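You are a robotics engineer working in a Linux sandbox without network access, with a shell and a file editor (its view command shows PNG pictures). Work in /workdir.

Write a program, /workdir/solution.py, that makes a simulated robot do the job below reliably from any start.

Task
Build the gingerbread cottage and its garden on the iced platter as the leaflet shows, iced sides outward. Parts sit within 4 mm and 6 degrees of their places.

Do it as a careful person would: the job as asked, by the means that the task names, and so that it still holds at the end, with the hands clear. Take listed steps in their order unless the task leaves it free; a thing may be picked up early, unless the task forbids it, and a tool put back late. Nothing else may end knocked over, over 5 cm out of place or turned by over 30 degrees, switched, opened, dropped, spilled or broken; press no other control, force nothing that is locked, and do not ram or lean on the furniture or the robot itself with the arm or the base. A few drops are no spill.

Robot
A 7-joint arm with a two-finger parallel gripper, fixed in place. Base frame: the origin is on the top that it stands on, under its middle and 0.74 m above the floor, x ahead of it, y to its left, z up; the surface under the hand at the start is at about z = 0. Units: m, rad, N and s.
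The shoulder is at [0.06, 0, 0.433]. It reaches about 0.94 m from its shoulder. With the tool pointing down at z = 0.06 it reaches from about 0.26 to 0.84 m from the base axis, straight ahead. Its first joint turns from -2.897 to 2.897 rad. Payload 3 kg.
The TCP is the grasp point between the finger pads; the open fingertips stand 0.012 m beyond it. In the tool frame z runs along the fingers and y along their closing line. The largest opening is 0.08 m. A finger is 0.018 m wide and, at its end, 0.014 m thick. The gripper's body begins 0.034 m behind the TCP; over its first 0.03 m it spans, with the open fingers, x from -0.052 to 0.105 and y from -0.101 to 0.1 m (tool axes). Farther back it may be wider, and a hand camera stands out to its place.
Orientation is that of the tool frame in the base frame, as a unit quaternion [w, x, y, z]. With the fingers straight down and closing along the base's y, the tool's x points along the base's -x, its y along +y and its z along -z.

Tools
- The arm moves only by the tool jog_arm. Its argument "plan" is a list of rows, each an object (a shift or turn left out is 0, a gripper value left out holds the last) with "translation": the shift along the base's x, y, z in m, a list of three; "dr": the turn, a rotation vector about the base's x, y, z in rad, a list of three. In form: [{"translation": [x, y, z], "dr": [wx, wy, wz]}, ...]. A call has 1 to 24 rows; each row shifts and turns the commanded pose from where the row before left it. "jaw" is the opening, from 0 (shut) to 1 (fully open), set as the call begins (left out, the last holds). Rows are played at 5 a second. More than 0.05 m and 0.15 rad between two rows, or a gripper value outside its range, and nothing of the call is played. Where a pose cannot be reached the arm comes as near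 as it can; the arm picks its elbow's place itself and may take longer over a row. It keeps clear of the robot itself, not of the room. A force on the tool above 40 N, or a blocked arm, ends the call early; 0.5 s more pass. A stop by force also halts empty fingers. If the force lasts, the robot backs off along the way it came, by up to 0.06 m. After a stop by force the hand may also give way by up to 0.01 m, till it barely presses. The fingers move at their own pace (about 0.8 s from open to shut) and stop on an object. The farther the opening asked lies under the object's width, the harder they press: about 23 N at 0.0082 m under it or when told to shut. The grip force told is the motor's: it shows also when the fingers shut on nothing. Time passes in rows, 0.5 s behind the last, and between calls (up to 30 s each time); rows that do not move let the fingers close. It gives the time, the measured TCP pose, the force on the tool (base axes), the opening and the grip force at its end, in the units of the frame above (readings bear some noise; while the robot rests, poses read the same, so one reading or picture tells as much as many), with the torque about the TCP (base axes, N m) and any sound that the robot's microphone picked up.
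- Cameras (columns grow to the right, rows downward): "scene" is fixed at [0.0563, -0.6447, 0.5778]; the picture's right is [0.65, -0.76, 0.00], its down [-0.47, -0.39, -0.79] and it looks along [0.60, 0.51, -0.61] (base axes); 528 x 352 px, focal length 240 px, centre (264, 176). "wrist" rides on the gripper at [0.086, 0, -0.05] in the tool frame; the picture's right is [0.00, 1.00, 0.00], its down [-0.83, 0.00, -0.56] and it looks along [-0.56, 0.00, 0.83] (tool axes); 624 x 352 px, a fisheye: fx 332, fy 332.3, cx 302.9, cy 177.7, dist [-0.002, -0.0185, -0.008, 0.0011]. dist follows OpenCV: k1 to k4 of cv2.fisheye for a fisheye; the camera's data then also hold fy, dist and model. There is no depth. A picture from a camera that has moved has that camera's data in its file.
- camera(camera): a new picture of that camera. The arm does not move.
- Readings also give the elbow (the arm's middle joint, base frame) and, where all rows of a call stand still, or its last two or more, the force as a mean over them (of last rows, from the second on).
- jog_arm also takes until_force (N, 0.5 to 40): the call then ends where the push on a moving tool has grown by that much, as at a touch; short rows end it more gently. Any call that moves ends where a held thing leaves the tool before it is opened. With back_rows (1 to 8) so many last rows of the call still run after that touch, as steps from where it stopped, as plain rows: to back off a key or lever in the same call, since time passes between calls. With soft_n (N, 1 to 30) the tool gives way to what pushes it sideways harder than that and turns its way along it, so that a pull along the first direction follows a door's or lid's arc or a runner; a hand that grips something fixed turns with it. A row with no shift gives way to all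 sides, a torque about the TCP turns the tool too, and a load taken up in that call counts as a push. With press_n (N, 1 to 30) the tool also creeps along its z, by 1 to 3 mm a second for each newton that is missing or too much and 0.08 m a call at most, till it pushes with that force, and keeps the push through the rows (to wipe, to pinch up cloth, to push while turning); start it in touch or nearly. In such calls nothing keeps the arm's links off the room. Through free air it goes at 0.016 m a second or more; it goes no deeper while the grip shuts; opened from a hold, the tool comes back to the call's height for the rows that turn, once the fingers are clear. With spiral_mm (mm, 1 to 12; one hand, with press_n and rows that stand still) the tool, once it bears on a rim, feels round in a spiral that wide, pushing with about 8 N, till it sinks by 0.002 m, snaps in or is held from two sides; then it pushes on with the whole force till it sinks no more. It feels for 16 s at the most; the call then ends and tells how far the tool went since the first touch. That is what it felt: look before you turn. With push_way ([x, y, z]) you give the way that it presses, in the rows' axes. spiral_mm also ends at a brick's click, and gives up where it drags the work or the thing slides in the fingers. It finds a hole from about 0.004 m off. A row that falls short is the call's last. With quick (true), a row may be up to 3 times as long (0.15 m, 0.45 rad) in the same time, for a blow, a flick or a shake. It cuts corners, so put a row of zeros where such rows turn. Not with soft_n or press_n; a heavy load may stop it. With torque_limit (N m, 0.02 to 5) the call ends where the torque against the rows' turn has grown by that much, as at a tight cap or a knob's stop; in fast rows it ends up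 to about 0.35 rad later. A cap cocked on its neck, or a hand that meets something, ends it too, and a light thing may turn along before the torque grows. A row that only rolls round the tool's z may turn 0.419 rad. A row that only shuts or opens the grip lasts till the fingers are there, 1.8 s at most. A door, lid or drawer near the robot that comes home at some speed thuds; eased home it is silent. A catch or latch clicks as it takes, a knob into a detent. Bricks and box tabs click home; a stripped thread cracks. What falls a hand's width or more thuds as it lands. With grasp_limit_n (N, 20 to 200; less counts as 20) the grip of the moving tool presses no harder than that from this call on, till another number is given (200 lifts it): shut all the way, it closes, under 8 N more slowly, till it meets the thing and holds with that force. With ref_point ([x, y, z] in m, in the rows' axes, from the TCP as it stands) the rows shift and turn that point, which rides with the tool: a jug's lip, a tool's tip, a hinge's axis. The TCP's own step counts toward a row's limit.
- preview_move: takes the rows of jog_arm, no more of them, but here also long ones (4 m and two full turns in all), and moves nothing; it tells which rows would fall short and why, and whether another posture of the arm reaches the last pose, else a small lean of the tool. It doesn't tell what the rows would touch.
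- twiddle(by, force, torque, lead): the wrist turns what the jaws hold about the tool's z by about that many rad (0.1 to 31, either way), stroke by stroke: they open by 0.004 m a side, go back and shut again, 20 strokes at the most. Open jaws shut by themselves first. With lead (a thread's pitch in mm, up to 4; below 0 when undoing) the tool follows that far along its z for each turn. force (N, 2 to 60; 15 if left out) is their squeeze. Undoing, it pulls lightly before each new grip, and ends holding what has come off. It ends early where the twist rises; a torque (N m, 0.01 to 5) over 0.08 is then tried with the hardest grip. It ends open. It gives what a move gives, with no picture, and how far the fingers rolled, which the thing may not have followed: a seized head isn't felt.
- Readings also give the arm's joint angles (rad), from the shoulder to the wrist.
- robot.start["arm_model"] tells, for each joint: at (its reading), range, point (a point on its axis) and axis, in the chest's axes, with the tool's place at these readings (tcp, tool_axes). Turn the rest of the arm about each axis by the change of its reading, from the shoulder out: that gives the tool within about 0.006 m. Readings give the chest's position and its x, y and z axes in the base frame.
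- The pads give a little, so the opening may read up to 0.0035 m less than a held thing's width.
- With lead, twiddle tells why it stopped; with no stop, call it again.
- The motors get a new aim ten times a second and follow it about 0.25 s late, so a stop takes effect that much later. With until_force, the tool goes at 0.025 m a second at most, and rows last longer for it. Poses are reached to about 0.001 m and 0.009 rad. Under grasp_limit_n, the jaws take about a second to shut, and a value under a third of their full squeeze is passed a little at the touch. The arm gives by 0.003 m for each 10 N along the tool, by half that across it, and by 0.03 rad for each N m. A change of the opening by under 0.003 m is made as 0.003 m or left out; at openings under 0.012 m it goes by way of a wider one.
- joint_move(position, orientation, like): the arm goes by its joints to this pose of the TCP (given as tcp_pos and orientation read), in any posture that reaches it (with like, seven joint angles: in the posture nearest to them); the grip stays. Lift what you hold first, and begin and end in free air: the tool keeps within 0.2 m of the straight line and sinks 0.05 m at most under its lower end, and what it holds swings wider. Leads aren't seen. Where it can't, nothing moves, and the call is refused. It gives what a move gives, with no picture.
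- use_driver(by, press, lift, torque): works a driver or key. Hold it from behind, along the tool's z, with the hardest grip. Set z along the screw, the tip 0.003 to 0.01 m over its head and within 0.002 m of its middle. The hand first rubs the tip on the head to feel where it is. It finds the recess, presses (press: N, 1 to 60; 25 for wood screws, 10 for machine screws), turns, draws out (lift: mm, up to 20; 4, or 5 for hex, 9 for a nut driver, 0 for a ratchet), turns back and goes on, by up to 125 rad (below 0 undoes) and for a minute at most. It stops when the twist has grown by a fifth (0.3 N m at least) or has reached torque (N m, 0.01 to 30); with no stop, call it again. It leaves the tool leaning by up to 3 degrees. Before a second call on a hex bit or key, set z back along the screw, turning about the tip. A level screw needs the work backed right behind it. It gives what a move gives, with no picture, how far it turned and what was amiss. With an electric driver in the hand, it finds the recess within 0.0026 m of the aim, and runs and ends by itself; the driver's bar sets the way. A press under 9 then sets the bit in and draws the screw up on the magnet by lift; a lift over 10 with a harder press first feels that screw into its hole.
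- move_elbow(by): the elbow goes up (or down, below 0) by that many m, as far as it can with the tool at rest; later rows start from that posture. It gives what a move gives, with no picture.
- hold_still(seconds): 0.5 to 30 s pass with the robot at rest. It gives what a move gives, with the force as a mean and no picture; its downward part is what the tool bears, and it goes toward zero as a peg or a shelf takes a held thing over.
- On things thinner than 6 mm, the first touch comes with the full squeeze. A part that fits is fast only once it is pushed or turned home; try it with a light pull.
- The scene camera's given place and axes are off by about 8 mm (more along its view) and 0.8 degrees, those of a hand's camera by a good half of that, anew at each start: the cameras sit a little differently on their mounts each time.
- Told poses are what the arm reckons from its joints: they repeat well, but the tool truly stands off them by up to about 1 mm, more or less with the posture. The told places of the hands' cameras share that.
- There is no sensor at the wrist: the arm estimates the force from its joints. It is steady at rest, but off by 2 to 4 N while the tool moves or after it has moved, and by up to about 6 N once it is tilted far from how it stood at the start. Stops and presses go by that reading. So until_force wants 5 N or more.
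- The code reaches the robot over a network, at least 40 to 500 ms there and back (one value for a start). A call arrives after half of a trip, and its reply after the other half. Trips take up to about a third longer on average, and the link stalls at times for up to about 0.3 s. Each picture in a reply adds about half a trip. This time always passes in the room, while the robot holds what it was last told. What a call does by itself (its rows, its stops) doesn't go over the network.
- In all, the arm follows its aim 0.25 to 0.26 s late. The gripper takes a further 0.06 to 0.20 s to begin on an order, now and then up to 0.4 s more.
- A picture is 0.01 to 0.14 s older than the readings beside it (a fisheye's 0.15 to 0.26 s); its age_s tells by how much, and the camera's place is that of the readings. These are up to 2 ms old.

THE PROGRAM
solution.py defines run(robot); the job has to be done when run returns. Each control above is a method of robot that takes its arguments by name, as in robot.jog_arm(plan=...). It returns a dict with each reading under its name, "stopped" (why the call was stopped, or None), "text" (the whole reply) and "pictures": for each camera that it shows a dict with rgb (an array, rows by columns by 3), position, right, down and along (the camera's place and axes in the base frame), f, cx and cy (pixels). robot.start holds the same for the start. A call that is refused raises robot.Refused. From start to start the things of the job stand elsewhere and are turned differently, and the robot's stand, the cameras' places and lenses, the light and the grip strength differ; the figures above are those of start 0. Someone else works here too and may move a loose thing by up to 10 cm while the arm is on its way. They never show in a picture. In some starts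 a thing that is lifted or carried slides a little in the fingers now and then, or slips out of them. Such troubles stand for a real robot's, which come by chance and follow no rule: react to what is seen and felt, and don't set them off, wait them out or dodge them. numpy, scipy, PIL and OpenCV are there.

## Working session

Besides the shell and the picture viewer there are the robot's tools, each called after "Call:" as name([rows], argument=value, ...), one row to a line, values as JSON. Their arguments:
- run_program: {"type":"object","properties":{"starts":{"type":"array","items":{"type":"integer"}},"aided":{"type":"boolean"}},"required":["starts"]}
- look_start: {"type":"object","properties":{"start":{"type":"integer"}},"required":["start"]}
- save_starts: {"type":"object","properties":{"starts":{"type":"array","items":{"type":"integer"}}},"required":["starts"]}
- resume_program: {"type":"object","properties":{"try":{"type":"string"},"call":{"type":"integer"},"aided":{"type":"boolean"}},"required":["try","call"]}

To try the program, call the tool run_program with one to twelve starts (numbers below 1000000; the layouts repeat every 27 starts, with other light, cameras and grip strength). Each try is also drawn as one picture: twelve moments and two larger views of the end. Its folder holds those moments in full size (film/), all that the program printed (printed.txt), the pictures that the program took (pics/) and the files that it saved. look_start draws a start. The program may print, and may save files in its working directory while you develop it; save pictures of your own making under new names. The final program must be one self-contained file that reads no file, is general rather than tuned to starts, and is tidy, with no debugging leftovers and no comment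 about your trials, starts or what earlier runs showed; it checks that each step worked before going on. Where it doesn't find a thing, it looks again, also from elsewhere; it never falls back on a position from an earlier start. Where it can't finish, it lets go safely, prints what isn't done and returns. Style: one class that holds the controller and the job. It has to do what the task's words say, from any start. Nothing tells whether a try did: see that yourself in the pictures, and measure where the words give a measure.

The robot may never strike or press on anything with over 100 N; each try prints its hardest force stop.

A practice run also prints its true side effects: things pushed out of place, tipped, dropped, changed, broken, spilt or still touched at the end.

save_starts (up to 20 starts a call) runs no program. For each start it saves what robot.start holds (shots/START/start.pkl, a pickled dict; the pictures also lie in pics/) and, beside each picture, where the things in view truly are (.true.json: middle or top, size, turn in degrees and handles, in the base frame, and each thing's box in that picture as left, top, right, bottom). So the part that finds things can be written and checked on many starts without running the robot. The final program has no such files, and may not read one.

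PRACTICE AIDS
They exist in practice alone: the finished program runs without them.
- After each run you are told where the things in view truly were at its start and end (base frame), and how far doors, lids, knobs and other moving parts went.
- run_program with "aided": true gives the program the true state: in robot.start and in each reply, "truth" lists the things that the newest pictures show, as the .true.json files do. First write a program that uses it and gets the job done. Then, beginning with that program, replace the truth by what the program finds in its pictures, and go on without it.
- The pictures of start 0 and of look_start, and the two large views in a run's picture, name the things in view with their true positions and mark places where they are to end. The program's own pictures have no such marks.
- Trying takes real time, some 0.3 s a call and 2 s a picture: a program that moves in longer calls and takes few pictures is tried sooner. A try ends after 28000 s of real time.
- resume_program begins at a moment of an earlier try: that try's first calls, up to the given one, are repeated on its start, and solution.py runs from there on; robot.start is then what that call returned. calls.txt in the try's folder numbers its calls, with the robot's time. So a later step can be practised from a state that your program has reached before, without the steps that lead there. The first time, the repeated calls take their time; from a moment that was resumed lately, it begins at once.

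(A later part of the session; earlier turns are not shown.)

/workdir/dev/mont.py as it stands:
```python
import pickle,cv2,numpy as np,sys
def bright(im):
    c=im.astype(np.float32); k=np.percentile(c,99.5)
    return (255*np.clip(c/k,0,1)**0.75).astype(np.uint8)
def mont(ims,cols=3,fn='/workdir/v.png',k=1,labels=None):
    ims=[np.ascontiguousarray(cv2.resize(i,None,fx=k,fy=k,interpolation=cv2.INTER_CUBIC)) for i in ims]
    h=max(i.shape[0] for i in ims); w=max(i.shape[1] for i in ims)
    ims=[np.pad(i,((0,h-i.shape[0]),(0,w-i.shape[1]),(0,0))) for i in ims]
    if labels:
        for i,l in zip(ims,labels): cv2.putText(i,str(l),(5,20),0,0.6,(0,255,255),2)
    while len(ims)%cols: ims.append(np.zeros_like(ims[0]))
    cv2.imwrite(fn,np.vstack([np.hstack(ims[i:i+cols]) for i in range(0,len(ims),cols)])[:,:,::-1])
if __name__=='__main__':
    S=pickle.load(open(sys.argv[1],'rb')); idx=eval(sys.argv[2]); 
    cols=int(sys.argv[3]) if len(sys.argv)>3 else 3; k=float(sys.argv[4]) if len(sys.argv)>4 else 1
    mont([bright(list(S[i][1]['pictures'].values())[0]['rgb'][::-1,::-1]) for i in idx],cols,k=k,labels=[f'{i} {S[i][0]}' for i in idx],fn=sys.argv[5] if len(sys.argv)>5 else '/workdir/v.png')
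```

```bash
cd /workdir; cat src/c_kit.py; cat src/e_dev.py; cat dev/lg.sh dev/sm.sh
```

```text
# ---------------------------------------------------------------- the kit and the leaflet's steps

def grip(at, along, closing, width, cost=0.0):
    """A way to hold a part: the tool's pose in the part's frame, the width between the pads, and how poor a way it is."""
    pose = frame(*at)
    pose[:3, :3] = np.array([np.cross(closing, along), closing, along]).T
    return Record(pose=pose, width=width, by_faces=abs(closing[0]) > 0.9, cost=cost)


def in_plane(degrees):
    """The direction in a part's plane that leans so far from straight down."""
    return np.array([0, np.sin(np.radians(degrees)), -np.cos(np.radians(degrees))])


def kind(body_shape, spots, count=1, thick=8, span=72, colour=DOUGH, two_faced=True, rack=None, rolls=(0,)):
    """A kind of part.  spots are the (y, z, lean of the fingers) at which its faces are best taken;
    span is the widest grip across its rim; rolls are the turns in its own plane at which it stands in a rack."""
    grips = [grip((0, mirror * y, z), in_plane(mirror * lean), (side, 0, 0), thick)
             for y, z, lean in spots for mirror in ((1, -1) if y or lean else (1,)) for side in (1, -1)]
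    return Record(shape=body_shape, grips=grips, count=count, thick=thick, span=span, colour=colour,
                  two_faced=two_faced, rack=rack, rolls=rolls)


GABLE_SPOTS = [(0, 92, 0), (0, 98, 20), (-10, 90, 40), (-25, 70, 65)]
TREE_SPOTS = [(-16, 64, 0), (-16, 72, 0), (-16, 72, 15), (-16, 72, 30), (-16, 68, 50)]
LOLLIPOP_SPOTS = [(0, 57, lean) for lean in (0, 15, 25, 35, 50)]
LONG_RACK, SHORT_RACK = rails(56), rails(26)
HOLDER = shape([turned([(10, 0), (10, 16)], WOOD)])
KINDS = {
    "door gable": kind(gable(True), GABLE_SPOTS, two_faced=False, rack=LONG_RACK, rolls=(0, 97.7, -97.7, 141.7, -141.7)),
    "heart gable": kind(gable(False), GABLE_SPOTS, two_faced=False, rack=LONG_RACK, rolls=(0, 97.7, -97.7, 141.7, -141.7)),
    "wall": kind(wall(), [(0, 45, 0), (0, 58.5, 0), (0, 60, 0), (0, 60, 20), (-50, 55, 45), (-50, 50, 65)],
                 2, two_faced=False, rack=LONG_RACK, rolls=(0, 90, -90, 180)),
    "roof": kind(shape([slab(rectangle(-60, 60, 0, 81))]),
                 [(0, 58, 0), (0, 66, 0), (0, 73, 0), (0, 73, 20), (-59, 55, 42), (-59, 55, 55), (-59, 45, 70)],
                 2, two_faced=False, rack=LONG_RACK, rolls=(0, 90, -90, 180)),
    "candy stick": kind(candy_stick(), [(0, 13.5, 0), (0, 14.5, 15), (0, 15.5, 30)], thick=12, span=0, colour=ICING),
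    "forked tree": kind(tree(True), TREE_SPOTS, rack=SHORT_RACK, rolls=(0, 95.7, -95.7)),
    "arched tree": kind(tree(False), TREE_SPOTS, rack=SHORT_RACK, rolls=(0, 95.7, -95.7)),
    "fence": kind(fence(), [(0, 25, 0), (-8, 30, 15), (-22, 33, 28), (-20, 29, 40), (-20, 27, 50), (-20, 27, 60)],
                  2, rack=SHORT_RACK, rolls=(0, 90, -90, 180)),
    "yellow lollipop": kind(lollipop(YELLOW), LOLLIPOP_SPOTS, thick=6.6, span=30, colour=YELLOW, rack=HOLDER),
    "pink lollipop": kind(lollipop(PINK), LOLLIPOP_SPOTS, thick=6.6, span=30, colour=PINK, rack=HOLDER),
}
LOOK_ALIKES = [{"door gable", "heart gable"}, {"forked tree", "arched tree"}]


def face_grips(sort, toward, outline):
    """Grips on a part's two faces, with the fingers pointing that way in its plane."""
    across = np.cross(FACE, toward)
    ahead, aside = outline @ toward, outline @ across
    pad = np.array([a * toward + b * across for a, b in product((2, 6, 10), (-5, 0, 5))])
    for offset, bite in product(sort.shape.centre @ across + np.arange(-55, 56, 11), (20, 9, -1.5, -4)):
        line = ahead[abs(aside - offset) < 5]
        at = (line.min(initial=999) + bite) * toward + offset * across
        if (depth_inside(sort.shape.solids, at + pad) > 0).mean() > 0.6:
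            cost = 1 + norm(at - sort.shape.centre) / 80 + (20 - bite) / 30
            yield from (grip(at, toward, side * FACE, sort.thick, cost) for side in (1, -1))


def rim_grips(sort, toward, outline):
    """Grips across a part's rim where the pads meet it squarely, with the fingers leaning that way from over a face."""
    across = np.cross(FACE, toward)
    ahead, aside = outline @ toward, outline @ across
    offsets = np.arange(ahead.min() + 5, ahead.max() - 5)

    def span(offset, half):
        return np.ptp(aside[abs(ahead - offset) < half])

    runs, count = ndimage.label([20 < span(offset, 9.7) < min(sort.span, span(offset, 2) + 1) for offset in offsets])
    for run in (offsets[runs == k + 1] for k in range(count)):
        for offset in run[len(run) // 2 % 5::5]:
            strip = aside[abs(ahead - offset) < 9.7]
            at = offset * toward + (strip.min() + strip.max()) / 2 * across
            flat = min(span(offset - 5, 2), span(offset + 5, 2)) / np.ptp(strip)
            cost = 3 + norm(at - sort.shape.centre) / 40 + 4 * (1 - flat)
            for lean, out, depth in product(np.radians((0, 20, 35, 45, 55)), (FACE, -FACE), (3.2, 1.6)):
                along, forward = toward * np.sin(lean) - out * np.cos(lean), toward * np.cos(lean) + out * np.sin(lean)
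                tip = at - depth * out + 9 * forward * (lean > 0)
                yield from (grip(tip - FINGERTIP * along, along, side * across, np.ptp(strip), cost + (depth < 2)) for side in (1, -1))


@lru_cache(maxsize=None)
def grips_of(name):
    """Every way to hold a kind of part, the best ones first."""
    sort = KINDS[name]
    outline = np.concatenate([sort.shape.corners] + [s.edges[:, 0] for s in sort.shape.solids])
    grips = [hold for make, lean in product((face_grips, rim_grips), range(0, 360, 15)) for hold in make(sort, in_plane(lean), outline)
             if depth_inside(PALM.solids, carry_points(inv(hold.pose), sort.shape.cloud[::5])).max() < -3]
    return sort.grips + sorted(grips, key=lambda hold: hold.cost)


def rolled_upright(stick):
    """The pose of a round stick, rolled about its length till its z points up."""
    pose, across = np.eye(4), unit(np.cross(stick.pose[:3, 1], UP))
    pose[:3] = np.array([across, stick.pose[:3, 1], np.cross(across, stick.pose[:3, 1]), centre_of(stick)]).T
    return pose @ frame(*-stick.shape.centre)


def place(name, pose, depth, way=UP, above=(0, 0, 0)):
    """Where a part belongs.  It comes in against way, is guided for the last depth mm,
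    and first lands by above (in its own axes) off its place."""
    return Record(name=name, pose=pose, depth=depth, way=np.array(way), above=np.array(above), holds={})


def roof_place(side):
    pose = frame(-25, -45 + side * 60.8, 86.8, yaw=90 * side, pitch=-45)
    return place("roof", pose, 10, pose[:3, 0], (0, 0, 3))


LEAFLET = [
    place("door gable", frame(13, -45, PLATTER_TOP), 9),
    place("heart gable", frame(-63, -45, PLATTER_TOP, yaw=180), 9),
    place("wall", frame(-25, -5, PLATTER_TOP, yaw=90), 83),
    place("wall", frame(-25, -85, PLATTER_TOP, yaw=-90), 83),
    roof_place(-1),
    roof_place(1),
    place("candy stick", frame(-25, -45, 144, yaw=90), 8),
    place("forked tree", frame(-40, 100, PLATTER_TOP), 9),
    place("arched tree", frame(-40, 100, PLATTER_TOP, yaw=90), 88),
    place("fence", frame(73, 5, PLATTER_TOP), 9),
    place("fence", frame(73, -95, PLATTER_TOP), 9),
    place("yellow lollipop", frame(*GUMDROPS[0], PLATTER_TOP), 14),
    place("pink lollipop", frame(*GUMDROPS[1], PLATTER_TOP), 14),
]


import pickle, time, traceback
CAP = 1500
class Proxy:
    def __init__(s, r):
        s.r = r; s.start = r.start; s.Refused = r.Refused; s.n = 0; s.t = 0; s.t0 = time.time(); s.truth = {}; s.last = r.start
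        if 'wrist' not in s.start['pictures']: s.start = dict(s.start, pictures=r.camera(camera='wrist')['pictures'])
        s.f = open('log.txt', 'w'); s.calls = open('calls.pkl', 'wb'); s.b = None; pickle.dump(('start', {}, s.start), s.calls)
    def log(s, *a):
        print(f'[{s.n} {s.t:.0f}]', *a, file=s.f, flush=True)
    def __getattr__(s, name):
        def call(**k):
            s.n += 1
            if s.n > CAP or time.time() - s.t0 > 4500: raise SystemExit('cap')
            try: r = getattr(s.r, name)(**k)
            except s.r.Refused as e:
                s.log('REFUSED', name, str(e)[:200]); pickle.dump((name, k, str(e)), s.calls); raise
            pickle.dump((name, k, r), s.calls); s.calls.flush(); s.t = r.get('t', s.t); s.last = r
            if r['stopped'] or 'heard' in r['text']: s.log('STOP', name, (r['stopped'] or '')[:130], r.get('wrist_force'), [l for l in r['text'].split('\n') if 'heard' in l])
            return r
        return call
def six(M): return np.round(np.r_[M[:3, 3], np.degrees(Rotation.from_matrix(M[:3, :3]).as_rotvec())], 1)
class Dev(CottageBuilder):
    def rel(s, M): return six(inv(s.platter.pose) @ M)
    def true(s, part):
        tr = s.robot.last.get('truth')
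        if not tr: return ''
        tr = tr if isinstance(tr, list) else tr['things']
        c = [t for t in tr if all(w in t['name'] for w in part.name.split())]
        if not c: return ''
        t = min(c, key=lambda t: norm(np.array(t['centre']) * 1000 - centre_of(part)))
        return f"true {np.round(carry_points(inv(s.platter.pose), np.array(t['centre']) * 1000))} y{t['yaw']} t{t['tilt']}"
    def calibrate(s):
        r = super().calibrate(); s.robot.log('cal', len(r), six(s.mount), six(s.platter.pose), s.board_colour.round(), s.offset.round(1)); return r
    def recognise(s, views, upright):
        t = time.time(); r = super().recognise(views, upright)
        for p in r: s.robot.log(' found', p.name, s.rel(p.pose), p.matched, round(p.share, 2), s.true(p))
        s.robot.log('recognise', len(views), upright, round(time.time() - t, 1)); return r
    def plan(s, part, goals):
        t = time.time()
        try: h, g = super().plan(part, goals)
        except Stuck as e: s.robot.log('NOPLAN', part.name, round(time.time() - t, 1)); raise
        s.robot.log('plan', part.name, 'grip', np.round(h.pose[:3, 3]), np.round(h.pose[:3, 2], 2), h.pose[:3, 1], 'goal', s.rel(g.pose), round(time.time() - t, 1)); return h, g
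    def locate(s, part, views):
        P = part.pose
        try: super().locate(part, views)
        finally: s.robot.log(' meas', part.name, s.rel(part.pose), 'd', six(inv(P) @ part.pose), part.matched, round(part.share, 2), 'arm', np.round((s.tool - s.told)[:3, 3], 1), s.true(part))
    def swing_to(s, goal, joints):
        if s.held: s.robot.log(' SWING with part')
        return super().swing_to(goal, joints)
    def pick(s, part, hold):
        super().pick(part, hold)
        if s.robot.last['gripper_force'] > 23 or not hold.by_faces: s.robot.log(' GRIPF', s.robot.last['gripper_force'], s.opening, s.true(part))
    def put_back(s, part):
        s.robot.log('PUTBACK', part.name); super().put_back(part)
    def find_again(s, part):
        s.robot.log('LOST', part.name); super().find_again(part)
    def settle(s, p, goal):
        s.robot.log(' release', s.rel(s.tool @ p.in_hand), 'arm', np.round((s.tool - s.told)[:3, 3], 1), s.platter.matched, round(s.platter.share, 2), s.true(p))
        super().settle(p, goal)
    def track_platter(s, views):
        P = s.platter.pose; super().track_platter(views)
        if P is not s.platter.pose: s.robot.log('PLATTER MOVED', six(inv(P) @ s.platter.pose))
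    def review(s, views):
        was = [bool(p.place) for p in s.parts]; super().review(views)
        s.robot.log('REVIEW', ' '.join(f"{p.name[:4]}:{getattr(p, 'share', 0):.2f}/{getattr(p, 'expected', 0)}" + ('' if p.found else '!LOST') + ('!OFF' if w and not p.place else '') for p, w in zip(s.parts, was)))
        s.robot.hold_still(seconds=0.5)
    def advance(s, target):
        try: super().advance(target)
        except (Stuck, Dropped) as e: s.robot.log('TROUBLE', repr(e)); raise
def run(robot):
    np.set_printoptions(suppress=True, linewidth=200); t = time.time(); P = Proxy(robot); b = Dev(P)
    try: b.build()
    except BaseException: P.log(traceback.format_exc()); print('EXC')
    P.log('end', round(time.time() - t))
# lg.sh RUN from to : compact log
awk -v a=${2:-0} -v b=${3:-99999} '{n=substr($1,2)+0; if (n>=a && n<=b) print}' /workdir/runs/$1*/log.txt | sed -E 's/^\[([0-9]+) [0-9]+\]/\1/; s/ +/ /g; s/\[ /[/g; s/\.( |\])/\1/g; s/-0( |\])/0\1/g; s/stopped in row ([0-9]+): the force on the tool changed by as much as was asked[^[]*/touch r\1 /; s/REVIEW.*/REVIEW/' | grep -v "^[0-9]* recognise" | cut -c1-${4:-170}
# summary of a batch
for d in /workdir/runs/$1_*; do echo "== $(basename $d) $(tail -1 $d/log.txt | cut -c1-60) $(cat $d/printed.txt | tr '\n' ' ' | cut -c1-110)"; grep -E "TROUBLE|DROPPING|Error|SWING" $d/log.txt | sed -E "s/TROUBLE //; s/Stuck\('the //; s/'\)//; s/Dropped.*/DROP/; s/^\[([0-9]+) [0-9]+\]/\1/; s/ \[.*//" | head -${2:-9} | tr '\n' ';'; echo " lolli: $(grep -c 'plan yellow' $d/log.txt) $(grep -c 'plan pink' $d/log.txt)"; done
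```

```bash
cd /workdir; for r in 302 311 319 307; do echo "=== $r"; n=$(grep -m1 'plan yellow' runs/042_start$r/log.txt | sed -E 's/^\[([0-9]+).*/\1/'); sh dev/lg.sh 042_start$r $n 9999 150 | head -42; done
```

```text
=== 302
380 meas fence [71 -95 22.3 -3.8 -0.4 -179.9] d [1.9 0.3 -1.8 0.4 -2.4 0 ] 132 0.68 arm [-1.5 0.7 -0.5] true [73 -95 43] y45.0 t0
380 plan yellow lollipop grip [0 0 57] [0 0 -1] [1 0 0] goal [60 75 24 0 0 0] 0.2
386 meas yellow lollipop [0.4 360.1 12 0 0 0 ] d [0.2 -0.3 0 0 0 0.6] 103 0.87 arm [0.2 0 -0.1] true [1 360 46] y45.0 t0
399 release [60.1 76 23.8 0.2 -0.1 -0.3] arm [-0.1 0.1 -0.1] 213 0.74 true [61 76 58] y45.0 t0
416 meas yellow lollipop [61.9 75.8 24 5.4 -12.8 0.6] d [1.8 -0.1 0.2 5.2 -12.7 0.9] 144 0.89 arm [-0.2 -0.6 -0.3] true [55 72 57] y46.0 t14
416 plan yellow lollipop grip [0 0 70] [0 0 -1] [1 0 0] goal [60 75 24 0 0 0] 1.2
422 meas yellow lollipop [62.1 75.9 24 5.5 -12.9 0.7] d [0.1 0.1 0 0.1 -0.1 0.1] 89 0.76 arm [0.1 0 0.1] true [55 72 57] y46.0 t14
433 release [60.1 74.8 23.9 -0.2 0.1 0 ] arm [-0.2 0.1 0.2] 205 0.63 true [61 75 58] y45.0 t0
452 meas yellow lollipop [60.4 75.6 24 0 0 -2 ] d [0.3 0.8 0.1 0.2 -0.1 -2 ] 90 0.54 arm [0 -0.3 -0.7] true [61 76 58] y45.0 t0
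452 plan pink lollipop grip [0 0 57] [0 0 -1] [1 0 0] goal [40 118 24 0 0 0] 0.2
460 meas pink lollipop [80 360.2 12 0 0 0 ] d [-0.2 -0.3 0 0 0 -0.2] 89 0.81 arm [0.4 0.2 -0.3] true [81 360 46] y45.0 t0
475 release [40.4 117.8 24.3 0.2 0 -0.1] arm [-0.1 0 0 ] 159 0.83 true [42 118 59] y45.0 t0
492 meas pink lollipop [37 117.2 24 -4.9 17.1 -1.7] d [-3.3 -0.6 -0.3 -5.2 17.1 -1.6] 97 0.67 arm [-0.1 -0.5 0.2] true [48 120 57] y45.0 t16
492 plan pink lollipop grip [0 0 57] [0 0 -1] [1 0 0] goal [40 118 24 0 0 0] 0.1
498 meas pink lollipop [37.1 117.1 24 -5.8 16.7 -4.9] d [0 -0.1 0 -0.4 -0.3 -3.4] 81 0.68 arm [-0.4 -0.1 0 ] true [48 120 57] y45.0 t16
509 release [40.6 117.7 23.7 0 -0.3 0.2] arm [0 0.3 0.1] 151 0.79 true [42 117 58] y45.0 t2
528 meas pink lollipop [39.5 119.1 24 10.4 4.5 4.5] d [-1.1 1.4 0.3 10.4 4.7 4.3] 86 0.48 arm [-0.2 -0.5 -0.3] true [44 113 58] y45.0 t11
528 plan pink lollipop grip [0 0 57] [0 0 -1] [1 0 0] goal [40 118 24 0 0 0] 0.1
534 meas pink lollipop [39.3 119.3 24 9.2 3.8 7.6] d [-0.1 0.2 0 -1.4 -0.3 3.1] 52 0.44 arm [-0.2 -0.2 0 ] true [44 113 58] y45.0 t11
545 release [39.5 118.3 23.9 0.1 0.1 -0.2] arm [-0.1 0.3 -0.1] 153 0.82 true [41 117 59] y45.0 t0
564 meas pink lollipop [40 119.8 24 12.7 0.4 -1.9] d [0.5 1.5 0.1 12.6 0.3 -1.6] 98 0.55 arm [0 -0.5 -0.2] true [42 112 58] y45.0 t12
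564 plan pink lollipop grip [0 0 57] [0 0 -1] [1 0 0] goal [40 118 24 0 0 0] 0.1
570 meas pink lollipop [39.9 119.6 24 10.9 0.4 7.1] d [-0.1 -0.2 0 -1.8 0.9 8.9] 56 0.47 arm [-0.4 0.2 0 ] true [42 112 58] y45.0 t12
581 release [40.3 117.7 24.3 -0.1 0 0 ] arm [-0.1 0.2 0 ] 152 0.77 true [42 120 59] y45.0 t2
600 meas pink lollipop [40 118 24 -3 0.3 -1.9] d [-0.3 0.3 -0.3 -2.9 0.3 -1.9] 84 0.49 arm [0.1 -0.5 -0.2] true [41 120 58] y45.0 t2
616 REVIEW
628 meas yellow lollipop [60.4 75.6 24 0 0 -2 ] d [0 0 0 0 0 0] 93 0.55 arm [0.2 0.3 0.1] true [61 76 58] y45.0 t0
640 meas pink lollipop [40 118 24 -3 0.3 -1.9] d [0 0 0 0 0 0] 85 0.5 arm [0.5 -0.5 0.7] true [41 120 58] y45.0 t2
641 end 1455
=== 311
396 meas fence [72.1 -95.7 23 1.3 0.5 179.9] d [1 1.5 -0.6 0.5 -0.9 -0.1] 136 0.7 arm [-0.3 -0.3 -0.3] true [74 -94 43] y90.0 t0
396 plan yellow lollipop grip [0 0 57] [0 0 -1] [1 0 0] goal [60 75 24 0 0 0] 0.2
401 meas yellow lollipop [-0.5 360.2 12 0 0 -179.7] d [0.8 0.2 0 0 0 0.2] 90 0.77 arm [0 0.2 0.2] true [1 361 46] y90.0 t0
413 release [59.6 74.1 24.6 -0.2 -0.1 0.3] arm [-0.2 -0.3 0.2] 164 0.59 true [61 76 58] y-90.0 t0
430 meas yellow lollipop [59.6 74.1 24.6 -0.2 -0.1 0.3] d [0 0 0 0 0 0] 93 0.56 arm [0.1 -0.2 0.1] true [61 75 58] y-90.0 t0
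430 plan pink lollipop grip [0 0 57] [0 0.26 -0.97] [1 0 0] goal [40 118 24 0 0 180] 0.3
436 meas pink lollipop [79.9 360.1 12 0 0 0 ] d [-0.6 -0.2 0 0 0 0.5] 59 0.6 arm [0 0.1 0 ] true [81 361 46] y90.0 t0
448 release [39.5 117.9 24.1 -0.1 0.3 -179.9] arm [0.2 -0.1 -0.4] 111 0.48 true [40 120 58] y-90.0 t0
465 meas pink lollipop [43 119 24 -25.5 -8.9 176.7] d [-3.4 -1.1 -0.1 -5.6 16.5 -1.3] 83 0.67 arm [0.1 -0.1 -0.2] true [34 117 57] y-90.0 t16
465 plan pink lollipop grip [0 0 57] [0 0.77 -0.64] [1 0 0] goal [40 118 24 0 0 180] 0.2
471 meas pink lollipop [43.1 119 24 -26.1 -9.3 176 ] d [-0.1 -0.1 0 -0.2 0.4 -0.6] 56 0.51 arm [0.2 0 0.6] true [34 117 57] y-90.0 t16
482 release [40.4 118.1 24.1 0 0.2 -180 ] arm [-0.3 -0.5 -0.2] 156 0.47 true [41 120 60] y-90.0 t2
501 meas pink lollipop [44.9 115 26.2 9.2 -21 -178.2] d [-4.6 3.1 2 13.5 5.9 0.4] 88 0.49 arm [-0.1 0.1 -0.3] true [41 125 58] y-91.0 t12
501 plan pink lollipop grip [0 0 57] [0 0 -1] [1 0 0] goal [40 118 24 0 0 0] 0.2
507 meas pink lollipop [40.2 116.4 24 -2.1 18.1 177.7] d [4.9 -1.8 -1.3 -1.7 -4.7 -1.3] 54 0.45 arm [-0.1 -0.4 -0.2] true [41 125 58] y-91.0 t12
519 release [39.7 118.1 24.1 0.1 -0.1 -0.3] arm [-0.5 -0.1 0 ] 104 0.59 true [41 119 58] y89.0 t0
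538 meas pink lollipop [39.5 118.1 24 -0.1 -0.7 -2.7] d [-0.2 0 -0.1 -0.2 -0.5 -2.4] 75 0.47 arm [0.2 -0.3 0.3] true [41 120 58] y90.0 t1
554 REVIEW
566 meas yellow lollipop [59.6 74.1 24.6 -0.2 -0.1 0.3] d [0 0 0 0 0 0] 94 0.58 arm [0.1 -0.6 0.3] true [61 75 58] y-90.0 t0
578 meas pink lollipop [39.5 118.1 24 -0.1 -0.7 -2.7] d [0 0 0 0 0 0] 64 0.41 arm [0.1 -0.4 0.5] true [41 120 58] y90.0 t1
579 end 1444
=== 319
389 meas fence [71.2 -95.4 22 5 0.5 179.7] d [1.4 0.3 -1.8 0.4 -2.9 -0.3] 102 0.57 arm [-0.6 -0.2 -0.4] true [74 -96 43] y90.0 t0
389 plan yellow lollipop grip [0 0 57] [0 0 -1] [1 0 0] goal [60 75 24 0 0 0] 0.2
394 meas yellow lollipop [0.3 360.9 12 0 0 -179.5] d [-0.2 -0.2 0 0 0 1.7] 71 0.62 arm [-0.5 0 -0.1] true [0 359 46] y90.0 t0
406 release [60.2 74.6 23.9 -0.1 -0.1 0.1] arm [0.2 -0.2 -0.1] 192 0.66 true [60 74 58] y-90.0 t1
423 meas yellow lollipop [60 76.7 24 11.2 0 1.4] d [-0.2 2.1 0.1 11.3 0.1 1.3] 111 0.64 arm [0.6 -0.1 -0.8] true [60 69 58] y-90.0 t11
423 plan yellow lollipop grip [0 0 57] [0 0 -1] [1 0 0] goal [60 75 24 0 0 0] 0.1
429 meas yellow lollipop [60 76.4 24 10.2 -0.6 3 ] d [0.1 -0.4 0.1 -1.1 -0.5 1.7] 81 0.67 arm [0.5 0.1 -0.1] true [60 69 58] y-90.0 t11
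440 release [60 75.6 24.1 0 0.1 0 ] arm [0.3 0 0.2] 192 0.66 true [60 75 58] y-90.0 t0
459 meas yellow lollipop [59.7 75.5 24 0 0 -3.5] d [-0.2 -0.1 -0.1 0 -0.1 -3.4] 92 0.54 arm [0.4 -0.1 -0.8] true [60 75 58] y-90.0 t0
459 plan pink lollipop grip [0 0 57] [0 0 -1] [1 0 0] goal [40 118 24 0 0 0] 0.2
467 meas pink lollipop [80.3 360.7 12 0 0 -0.1] d [0 0.2 0 0 0 1.4] 81 0.8 arm [0 0.5 -0.2] true [80 359 46] y90.0 t0
482 release [40.2 118.3 24.3 0.2 -0.3 -0.2] arm [0.3 -0.4 -0.3] 150 0.79 true [40 118 58] y90.0 t1
499 meas pink lollipop [42.6 117.2 24 -4.8 -15.2 -0.4] d [2.3 -1.1 -0.3 -5 -14.9 -0.2] 123 0.79 arm [0.4 -0.4 -0.4] true [33 119 57] y89.0 t15
499 plan pink lollipop grip [0 0 57] [0 -0.57 -0.82] [1 0 0] goal [40 118 24 0 0 0] 0.1
505 meas pink lollipop [42.6 117.1 24 -5 -15.3 -0.5] d [0 -0.1 0 -0.2 0 -0.1] 63 0.52 arm [-0.1 -0.7 0.3] true [33 119 57] y89.0 t15
516 release [40.3 117.9 23.4 0.1 0.1 -0.1] arm [0.1 -0.5 0.1] 210 0.59 true [40 116 58] y90.0 t2
535 meas pink lollipop [40 118.6 24 -0.3 0 1 ] d [-0.2 0.8 0.6 -0.4 0 1.1] 88 0.52 arm [0.2 -0.3 -0.1] true [40 118 58] y90.0 t0
551 REVIEW
563 meas yellow lollipop [59.7 75.5 24 0 0 -3.5] d [0 0 0 0 0 0] 101 0.56 arm [0.3 0 -0.6] true [60 75 58] y-90.0 t0
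575 meas pink lollipop [40.2 118.5 24 -0.6 0.4 1.4] d [0.2 -0.2 0 -0.3 0.3 0.4] 89 0.52 arm [0.2 -0.4 -0.2] true [40 118 58] y90.0 t0
576 end 1345
=== 307
395 meas fence [73 -96 22.3 -2.2 1.7 179.6] d [-0.1 1 -1.9 0.9 1.4 -0.4] 119 0.65 arm [-0.3 -0.3 -0.1] true [72 -95 43] y90.0 t0
395 plan yellow lollipop grip [0 0 57] [0 0 -1] [1 0 0] goal [60 75 24 0 0 0] 0.2
403 meas yellow lollipop [-0.5 359.8 12 0 0 0.3] d [-0.2 -0.5 0 0 0 -1.3] 83 0.85 arm [0.5 0.4 -0.1] true [-2 360 46] y90.0 t0
410 STOP jog_arm stopped in row 22: the held thing left the tool; the commanded pose is now the measured one [0.7, 0.7, 2.7] []
410 TROUBLE Dropped('it slipped from the fingers')
410 LOST yellow lollipop
425 REVIEW
426 found yellow lollipop [18.9 256.1 16 76.4 -65.2 75.2] 344 0.92 true [23 223 15] y9.0 t90
440 found yellow lollipop [19.1 255.9 15.9 75.8 -65.7 76 ] 688 0.92 true [23 223 15] y9.0 t90
440 plan yellow lollipop grip [13 -1 56] [-0.82 -0.29 0.5 ] [0 0.8660254 0.5 ] goal [7.8 258.5 26 110.4 -29.6 110.4] 4.1
445 meas yellow lollipop [19 255.8 15.7 75.4 -65.3 76.4] d [-0.3 0.1 0.1 0.1 0.6 0 ] 109 0.84 arm [1.3 0.2 -0.4] true [23 223 15] y9.0 t90
450 GRIPF 15.8 20.5 true [23 224 31] y8.0 t90
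455 release [7.8 258.6 25.4 110.4 -29.3 110.6] arm [0.8 -0.2 -0.3] 125 0.74 true [36 243 25] y59.0 t90
467 meas yellow lollipop [7.9 264.5 22.9 116.5 -34.4 100.6] d [-2.5 -5.1 -2.8 -3.8 -8.3 -0.4] 163 0.73 arm [1.4 0.2 -0.2] true [35 248 20] y54.0 t100
467 plan yellow lollipop grip [13 1 50] [-0.94 0.09 -0.33] [0 -0.96592583 -0.25881905] goal [7.8 228.5 26 110.4 -29.6 110.4] 2.5
475 meas yellow lollipop [8.5 264.5 25.1 119.2 -35.7 98.1] d [2.3 -0.3 0.1 -0.1 -2.8 0.3] 93 0.65 arm [1.1 -0.1 -0.1] true [35 248 20] y54.0 t100
480 STOP jog_arm touch r10 [-2.6, -0.6, 0.9] []
482 TROUBLE Stuck('the fingers did not close on the yellow lollipop')
482 LOST yellow lollipop
497 REVIEW
498 found yellow lollipop [9.3 265.1 27.3 35.7 97.6 -20.7] 288 0.81 true [35 248 20] y54.0 t100
512 found yellow lollipop [9.2 265.1 26.8 36.6 96.1 -19.6] 593 0.83 true [35 248 20] y54.0 t100
512 NOPLAN yellow lollipop 0.7
512 TROUBLE Stuck('no grip takes the yellow lollipop to its place')
512 NOPLAN yellow lollipop 0.8
512 TROUBLE Stuck('no grip takes the yellow lollipop to its place')
512 NOPLAN yellow lollipop 0.7
512 TROUBLE Stuck('no grip takes the yellow lollipop to its place')
512 NOPLAN yellow lollipop 0.7
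512 TROUBLE Stuck('no grip takes the yellow lollipop to its place')
513 end 1256
```

```bash
cd /workdir; cat src/a_head.py | sed -n 1,236p
```

```text
"""Builds the gingerbread cottage and its garden on the iced platter.

Lengths are in mm, poses are 4 x 4 matrices in the base frame.  Every part is a union of
convex solids; the same model serves to find it in the hand camera's pictures, to keep the
hand clear of it and to check where it sits.  A part's frame has its origin in the middle of
its foot, x out of its iced face, y along its foot and z up.  The platter's frame has its
origin on the table under its middle, x toward the garden front and y along its long side.
"""
from collections import Counter
from contextlib import suppress
from functools import lru_cache
from itertools import chain, combinations, islice, product

import cv2
import numpy as np
from scipy import ndimage
from scipy.optimize import least_squares
from scipy.spatial import ConvexHull
from scipy.spatial.transform import Rotation

inv = np.linalg.inv
norm = np.linalg.norm
FACE, UP = np.array([1.0, 0.0, 0.0]), np.array([0.0, 0.0, 1.0])


class Record:
    """A bundle of named values."""

    def __init__(self, **values):
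        self.__dict__.update(values)


def frame(x=0, y=0, z=0, yaw=0, pitch=0, roll=0):
    pose = np.eye(4)
    pose[:3, :3] = Rotation.from_euler("ZYX", [yaw, pitch, roll], degrees=True).as_matrix()
    pose[:3, 3] = x, y, z
    return pose


def carry_points(pose, points):
    return np.asarray(points) @ pose[:3, :3].T + pose[:3, 3]


def shifted(pose, shift):
    return frame(*shift) @ pose


def twist(step, about=(0, 0, 0)):
    """The motion by step (a shift and a rotation vector) about a point."""
    pose = np.eye(4)
    pose[:3, :3] = cv2.Rodrigues(np.array(step[3:], float))[0]
    pose[:3, 3] = step[:3] + np.asarray(about) - pose[:3, :3] @ about
    return pose


def turn_between(start, end):
    return Rotation.from_matrix(end[:3, :3] @ start[:3, :3].T).as_rotvec()


def motion(start, end):
    return np.r_[(end - start)[:3, 3], turn_between(start, end)]


def gap(first, second, at=(0, 0, 0)):
    """Distance (mm, at a point of the body) and angle (degrees) between two poses."""
    return (norm(carry_points(first, at) - carry_points(second, at)),
            np.degrees(norm(turn_between(first, second))))


def unit(vectors):
    return vectors / np.maximum(norm(vectors, axis=-1, keepdims=True), 1e-9)


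# ---------------------------------------------------------------- shapes

DOUGH, ICING, GREEN, YELLOW, PINK, WOOD, WALNUT, BOARD, OTHER, PALE = range(10)


def solid(corners, colour, step=2.5):
    """A convex solid: its planes, and points along its edges with the two faces that meet there."""
    hull = ConvexHull(corners)
    edges = []
    for i, neighbours in enumerate(hull.neighbors):
        for k, j in enumerate(neighbours):
            first, second = hull.equations[i, :3], hull.equations[j, :3]
            if i < j and first @ second < 0.9999:
                a, b = hull.points[np.delete(hull.simplices[i], k)]
                count = int(np.ceil(norm(b - a) / step))
                edges += [(a + (b - a) * (n + 0.5) / count, unit(b - a), first, second) for n in range(count)]
    centre = (hull.min_bound + hull.max_bound) / 2
    return Record(planes=np.unique(hull.equations.round(5), axis=0), edges=np.array(edges), colour=colour,
                  corners=hull.points[hull.vertices], low=hull.min_bound, high=hull.max_bound,
                  centre=centre, radius=norm(hull.points - centre, axis=1).max())


def box(xs, ys, zs, colour, step=4):
    return solid(list(product(xs, ys, zs)), colour, step)


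def slab(outline, colour=DOUGH, half=4.0, bevel=0.8):
    """A convex piece of a plate with bevelled edges, from its outline in (y, z)."""
    outline = np.array(outline, float)
    outline = outline[ConvexHull(outline).vertices]
    along = unit(np.roll(outline, -1, 0) - outline)
    after = along[:, ::-1] * [-1, 1]
    before = np.roll(after, 1, 0)
    inset = outline + bevel * (before + after) / (1 + (before * after).sum(1, keepdims=True))
    return solid([(side * x, y, z) for side in (-1, 1) for x, ring in ((half - bevel, outline), (half, inset))
                  for y, z in ring], colour)


def turned(profile, colour, at=(0, 0, 0), sides=16):
    """A solid of revolution about z, from (radius, z) pairs."""
    angles = np.arange(sides) * 2 * np.pi / sides
    return solid([(r * np.cos(a) + at[0], r * np.sin(a) + at[1], z + at[2]) for r, z in profile for a in angles], colour)


def mirrored(*outlines):
    return [slab([(side * y, z) for y, z in outline]) for outline in outlines for side in (-1, 1)]


def rectangle(y0, y1, z0, z1):
    return [(y0, z0), (y1, z0), (y1, z1), (y0, z1)]


def depth_inside(solids, points):
    """How deep points lie in a union of solids (below zero: about how far outside)."""
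    return np.max([-(points @ s.planes[:, :3].T + s.planes[:, 3]).max(-1) for s in solids], axis=0)


def shape(solids):
    """A union of solids; an edge that several of them share counts once."""
    bare = [s.edges[depth_inside(solids[:k], s.edges[:, 0]) < -0.05] if k else s.edges for k, s in enumerate(solids)]
    colours = np.concatenate([np.full(len(edges), s.colour) for s, edges in zip(solids, bare)])
    corners = np.concatenate([s.corners for s in solids])
    low, high = corners.min(0), corners.max(0)
    cloud = np.concatenate([corners] + [s.edges[:, 0] for s in solids])
    cloud = cloud[np.unique(np.round(cloud / 2), axis=0, return_index=True)[1]]
    return Record(solids=solids, edges=np.concatenate(bare), colours=colours, corners=corners, cloud=cloud, low=low, high=high,
                  centre=(low + high) / 2, radius=norm(high - low) / 2)


def clearance(movers, obstacles, enough):
    """The least distance between two lists of bodies, up to enough."""
    for mover, obstacle in product(movers, obstacles):
        apart = norm(centre_of(mover) - centre_of(obstacle)) - mover.shape.radius - obstacle.shape.radius
        for one, other in ((mover, obstacle), (obstacle, mover)) if apart < enough else ():
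            points = carry_points(inv(other.pose) @ one.pose, one.shape.cloud)
            points = points[((points > other.shape.low - enough) & (points < other.shape.high + enough)).all(1)]
            if len(points):
                low, high = points.min(0) - max(enough, 0), points.max(0) + max(enough, 0)
                near = [s for s in other.shape.solids if (s.high > low).all() and (s.low < high).all()]
                enough = min(enough, -depth_inside(near, points).max()) if near else enough
    return enough


def centre_of(body):
    return carry_points(body.pose, body.shape.centre)


def gable(door):
    middle = [slab([(-35.3, 45), (35.3, 45), (35.3, 82.7), (0, 118), (-35.3, 82.7)])]
    sides = mirrored([(44.7, 0), (62, 0), (62, 56), (44.7, 73.3)], [(60, 51), (70.3, 61.3), (65, 66.6), (54.7, 56.3)])
    if door:
        return shape(middle + sides + mirrored(rectangle(13, 62, 0, 32), rectangle(13, 35.3, 0, 60),
                                               [(13, 34), (20, 34), (20, 50), (2, 50), (2, 45)]))
    return shape(middle + sides + [slab(rectangle(-62, 62, 0, 32)), slab(rectangle(-35.3, 35.3, 0, 60))])


def wall():
    return shape([slab(rectangle(-58, 58, 34, 66)), slab(rectangle(-33.3, 33.3, 0, 66))] + mirrored(rectangle(42.7, 58, 0, 66)))


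def tree(forked):
    crown = [(28 * np.cos(a), 60 + 28 * np.sin(a)) for a in np.radians(np.linspace(-80.3, 80.3, 13))]
    sides = mirrored(crown[:-1] + [(7, 87), (4.7, 85)], rectangle(4.7, 12, 0, 45), [(4.7, 0), (22, 0), (22, 10), (12, 20), (4.7, 20)])
    bridge = rectangle(-12, 12, 0, 43) if forked else [(-12, 45), (12, 45), (12, 84), (4.7, 87.6), (-4.7, 87.6), (-12, 84)]
    return shape(sides + [slab(bridge)])


def fence():
    pickets = [slab([(y - 7.5, 0), (y + 7.5, 0), (y + 7.5, 29.5), (y, 38.5), (y - 7.5, 29.5)]) for y in (-22.5, -7.5, 7.5, 22.5)]
    return shape(pickets + [slab(rectangle(-30, 30, 0, 29.5))])


HEAD = 55.0  # from a lollipop's tip to the middle of its head
RIM, PLAY = 12.0, 0.7  # how high its hole holds it, and how much wider that is than its stick


def lollipop(colour):
    head = [(13 * np.sin(a), HEAD + 13 * np.cos(a)) for a in np.radians(np.arange(0, 360, 45))]
    return shape([slab(head, colour, half=3.3), turned([(1.3, 0), (2.5, 3), (2.5, 45)], ICING)])


def candy_stick():
    angles = np.radians(np.arange(0, 360, 15))
    return shape([solid([(6 * np.sin(a), y, 6 + 6 * np.cos(a)) for y in (-60, 60) for a in angles], ICING)])


def rails(half):
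    return shape([solid([(side * x, y, z) for y in (-half, half) for x, z in ((4.7, 0), (4.7, 10), (12.7, 10), (12.7, 0))],
                        WOOD) for side in (-1, 1)])


SOCKETS = [(-63, -45, 66.2), (13, -45, 66.2), (-40, 100, 26.1), (73, -95, 34.2), (73, 5, 34.2)]
GUMDROPS = [(60, 75), (40, 118)]
BOARD_TOP, PLATTER_TOP = 12.0, 24.0
BEADS = np.array([(x + dx, y + end * (half - dy), 26.8) for x, y, half in SOCKETS for end in (-1, 1)
                  for dx, dy in [(side * 8.1, 6.5 + 4.3 * k) for side in (-1, 1) for k in range(3)]
                  + [(5.1 * k, 0) for k in (-1, 0, 1)]])


@lru_cache(maxsize=None)
def platter():
    bead = [(3.65 * np.cos(a), 5.6 * np.sin(a)) for a in np.radians([-30, 0, 25, 50, 75])]
    return shape([box((-95, 95), (-140, 140), (BOARD_TOP, PLATTER_TOP), WALNUT)]
                 + [turned(bead, ICING, at, 10) for at in BEADS]
                 + [turned([(11, 24), (11, 38)], GREEN, (x, y, 0), 24) for x, y in GUMDROPS])


FINGERTIP = 12.0  # how far the fingers reach beyond the TCP


@lru_cache(maxsize=None)
def fingers(opening):
    return shape([solid([(x * wide, side * (opening / 2 + y), z) for x in (-1, 1)
                         for wide, thick, z in ((9, 14, FINGERTIP), (11, 24, -34)) for y in (0, thick)], OTHER)
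                  for side in (-1, 1)])


PALM = shape([box(xs, (-half, half), zs, OTHER, 8) for xs, half, zs in (
    ((-26, 26), 101, (-64, -34)), ((-33, 33), 101, (-110, -64)), ((-52, 105), 13, (-64, -34)),
    ((60, 105), 35, (-90, -34)), ((-55, 70), 50, (-270, -64)))])
ARM_LINK = shape([turned([(40, -55), (70, -20), (70, 20), (40, 55)], OTHER, sides=6)])
LEAFLET_ROOM = shape([solid([(x, y, z) for y in (-300, 350) for x, z in ((-150, 0), (-284, 268), (-420, 268), (-420, 0))],
                            OTHER, 15)])
```

```bash
cd /workdir; ls runs/042_start319 runs | head -80 | tr '\n' ' '; ls -la runs/042_start319; grep -rl -i "broken" runs --include=*.txt | head; sed -n 1,200p dev/rp.py
```

```text
runs: 002_start1 004_start0 005_start4 006_start0 007_start1 007_start2 007_start4 007_start9 008_start2 009_start2 010_start1 010_start10 010_start22 010_start3 010_start5 010_start9 011_start0 012_start1 012_start2 012_start4 013_start10 013_start11 013_start12 013_start14 013_start22 013_start23 013_start3 013_start5 013_start6 013_start7 013_start8 013_start9 014_start9 015_start0 015_start10 015_start11 015_start14 015_start2 015_start22 015_start23 015_start4 015_start5 015_start9 016_start23 017_start23 018_start23 019_start23 020_start23 021_start11 022_start0 022_start10 022_start11 022_start14 022_start2 022_start22 022_start23 022_start4 022_start9 023_start0 024_start22 025_start2 026_start2 027_start2 028_start2 029_start0 029_start1 029_start10 029_start11 029_start22 029_start4 030_start108 030_start109 030_start110 030_start112 030_start115 030_start117 030_start119 030_start120 030_start122 total 80080
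drwxr-xr-x   4 agent agent     4096 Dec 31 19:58 .
drwxr-xr-x 145 agent agent     4096 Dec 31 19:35 ..
-rw-r--r--   1 agent agent 80294351 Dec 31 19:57 calls.pkl
-rw-r--r--   1 agent agent    11466 Jan  1  1970 calls.txt
drwxr-xr-x   2 agent agent     4096 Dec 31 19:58 film
-rw-r--r--   1 agent agent  1558406 Jan  1  1970 film.png
-rw-r--r--   1 agent agent    10975 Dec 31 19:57 log.txt
drwxr-xr-x   2 agent agent    12288 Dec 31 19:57 pics
-rw-r--r--   1 agent agent        0 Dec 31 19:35 printed.txt
-rw-r--r--   1 agent agent    86953 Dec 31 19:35 solution.py
import sys,pickle,time,glob
exec(open('/workdir/dev/lib.py').read())
def six(M): return np.round(np.r_[M[:3, 3], np.degrees(Rotation.from_matrix(M[:3, :3]).as_rotvec())], 1)
from mont import mont,bright
np.set_printoptions(precision=2,suppress=True,linewidth=200)
def load(run):
    f=open(glob.glob(f'/workdir/runs/{run}*/calls.pkl')[0],'rb'); out=[]
    while True:
        try: out.append(pickle.load(f))
        except EOFError: return out
def things(tr): return tr if isinstance(tr,list) else tr['things']
def rebuild(C,upto=None):
    """builder with calibration from the first calls; returns builder and {call index: view}"""
    class R:
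        start=C[0][2]; Refused=Exception
    if 'wrist' not in R.start['pictures']:
        i=[c[0] for c in C].index('camera'); R.start=dict(C[i-1][2],pictures=C[i][2]['pictures'],arm_model=R.start['arm_model'])
    b=CottageBuilder(R); cams=[i for i,c in enumerate(C) if c[0]=='camera']; st={'k':0}
    def prev(i):
        while C[i][0]=='camera' or isinstance(C[i][2],str): i-=1
        return C[i][2]
    def cam(camera):
        return C[st['i']][2]
    R.camera=staticmethod(cam); look0=b.look
    def at(i):
        st['i']=i; b.note(prev(i)); return look0()
    def look():
        st['k']+=1; return at(cams[st['k']-1])
    b.look=look; b.travel=lambda *a,**k:None; b.follow=lambda *a,**k:True; b.set_jaws=lambda *a:None
    b.find_platter(); b.cal=b.calibrate(); b.at=at; b.cams=cams; b.st=st
    return b
def overlay(v,bodies,scen=[],k=3,crop=None,reach=3,pad=12):
    im=cv2.resize(bright(v.rgb),None,fx=k,fy=k,interpolation=cv2.INTER_CUBIC); allp=[]
    for b in bodies:
        s=match_outline(v,b,scen+bodies+[hand_in(v)],reach); allp.append(s.all)
        for p in s.all: cv2.circle(im,tuple(np.round((p+.5)*k-.5).astype(int)),1,(0,0,255),-1)
        for p,o in zip(project(v,s.points),s.offset): cv2.circle(im,tuple(np.round((p+.5)*k-.5).astype(int)),1,(0,255,255) if abs(o)<0.7 else (255,0,255) if o>0 else (255,255,0),-1)
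    if crop is None:
        a=np.concatenate(allp); crop=np.r_[np.maximum(a.min(0)-pad,0),a.max(0)+pad].astype(int) if len(a) else (0,0,50,50)
    return im[crop[1]*k:crop[3]*k,crop[0]*k:crop[2]*k][::-1,::-1]
def pack(ims,width=1900,fn='/workdir/v.png'):
    rows=[[]]
    for i in ims:
        if sum(j.shape[1]+4 for j in rows[-1])+i.shape[1]>width and rows[-1]: rows.append([])
        rows[-1].append(i)
    out=[]
    for r in rows:
        h=max(i.shape[0] for i in r); o=np.hstack([np.pad(i,((0,h-i.shape[0]+4),(0,4),(0,0))) for i in r])[:,:width]; out.append(np.pad(o,((0,0),(0,width-o.shape[1]),(0,0))))
    cv2.imwrite(fn,np.vstack(out)[:,:,::-1])
def pics(C,idx,cols=3,k=1): mont([bright(C[i][2]['pictures']['wrist']['rgb'][::-1,::-1]) for i in idx],cols,k=k,labels=idx)
def tool_of(r):
    M=frame(*np.array(r['tcp_pos'])*1000); M[:3,:3]=Rotation.from_quat(np.roll(r['orientation'],-1)).as_matrix(); return M
def track(C,name,a,b):
    last=None
    for i in range(a,min(b,len(C))):
        n,k,r=C[i]
        if isinstance(r,str) or 'tcp_pos' not in r: continue
        T=tool_of(r); c=[t for t in things(r['truth']) if name in t['name']]
        if not c: continue
        t=min(c,key=lambda t:norm(np.array(t['centre'])*1000-T[:3,3])); p=np.array(t['centre'])*1000
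        print(i,r['t'],np.round(T[:3,3],1),'op',round(r['opening']*1000,1),'in tool',np.round(carry_points(inv(T),p),1),t['yaw'],t['tilt'],'F',r['wrist_force'],'S' if r['stopped'] else '')
LAYS={0:(520,235,0),1:(420,335,0),2:(520,185,0),4:(498.5,-95.5,-45),9:(470,285,0),22:(470,235,0)}
for a,bs in{0:(10,14,17,18,24,25),1:(7,),2:(3,8,11,13,15,16,19,20,21,26),4:(5,6,12),22:(23,)}.items():
    for b in bs: LAYS[b]=LAYS[a]
def WOF(run): x,y,a=LAYS[int(run.split('start')[1])%27]; return frame(x,y,0,a)
RACK=[('door gable',-5,-285),('heart gable',-85,-285),('wall',0,250),('wall',80,250),('roof',80,-285),('roof',160,-285),('candy stick',165,0),('forked tree',-85,210),('arched tree',-85,315),('fence',160,210),('fence',160,315),('yellow lollipop',0,360),('pink lollipop',80,360)]
def nominal(b,n):
    W=b.platter.pose
    b.parts=[Record(name=m,shape=KINDS[m].shape,pose=W@frame(x,y,21 if 'stick' in m else 12),found=True,place=None,gripped=0,views=[],missed=[]) for m,x,y in RACK]
    b.racks=[Record(shape=KINDS[p.name].rack,pose=p.pose.copy(),name=p.name) for p in b.parts if KINDS[p.name].rack]
    for p,tg in zip(b.parts[:n],LEAFLET): p.pose=W@tg.pose; p.place=tg
    for p,(m,x,y) in zip(b.parts,RACK): p.home=W@frame(x,y,21 if 'stick' in m else 12)
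```

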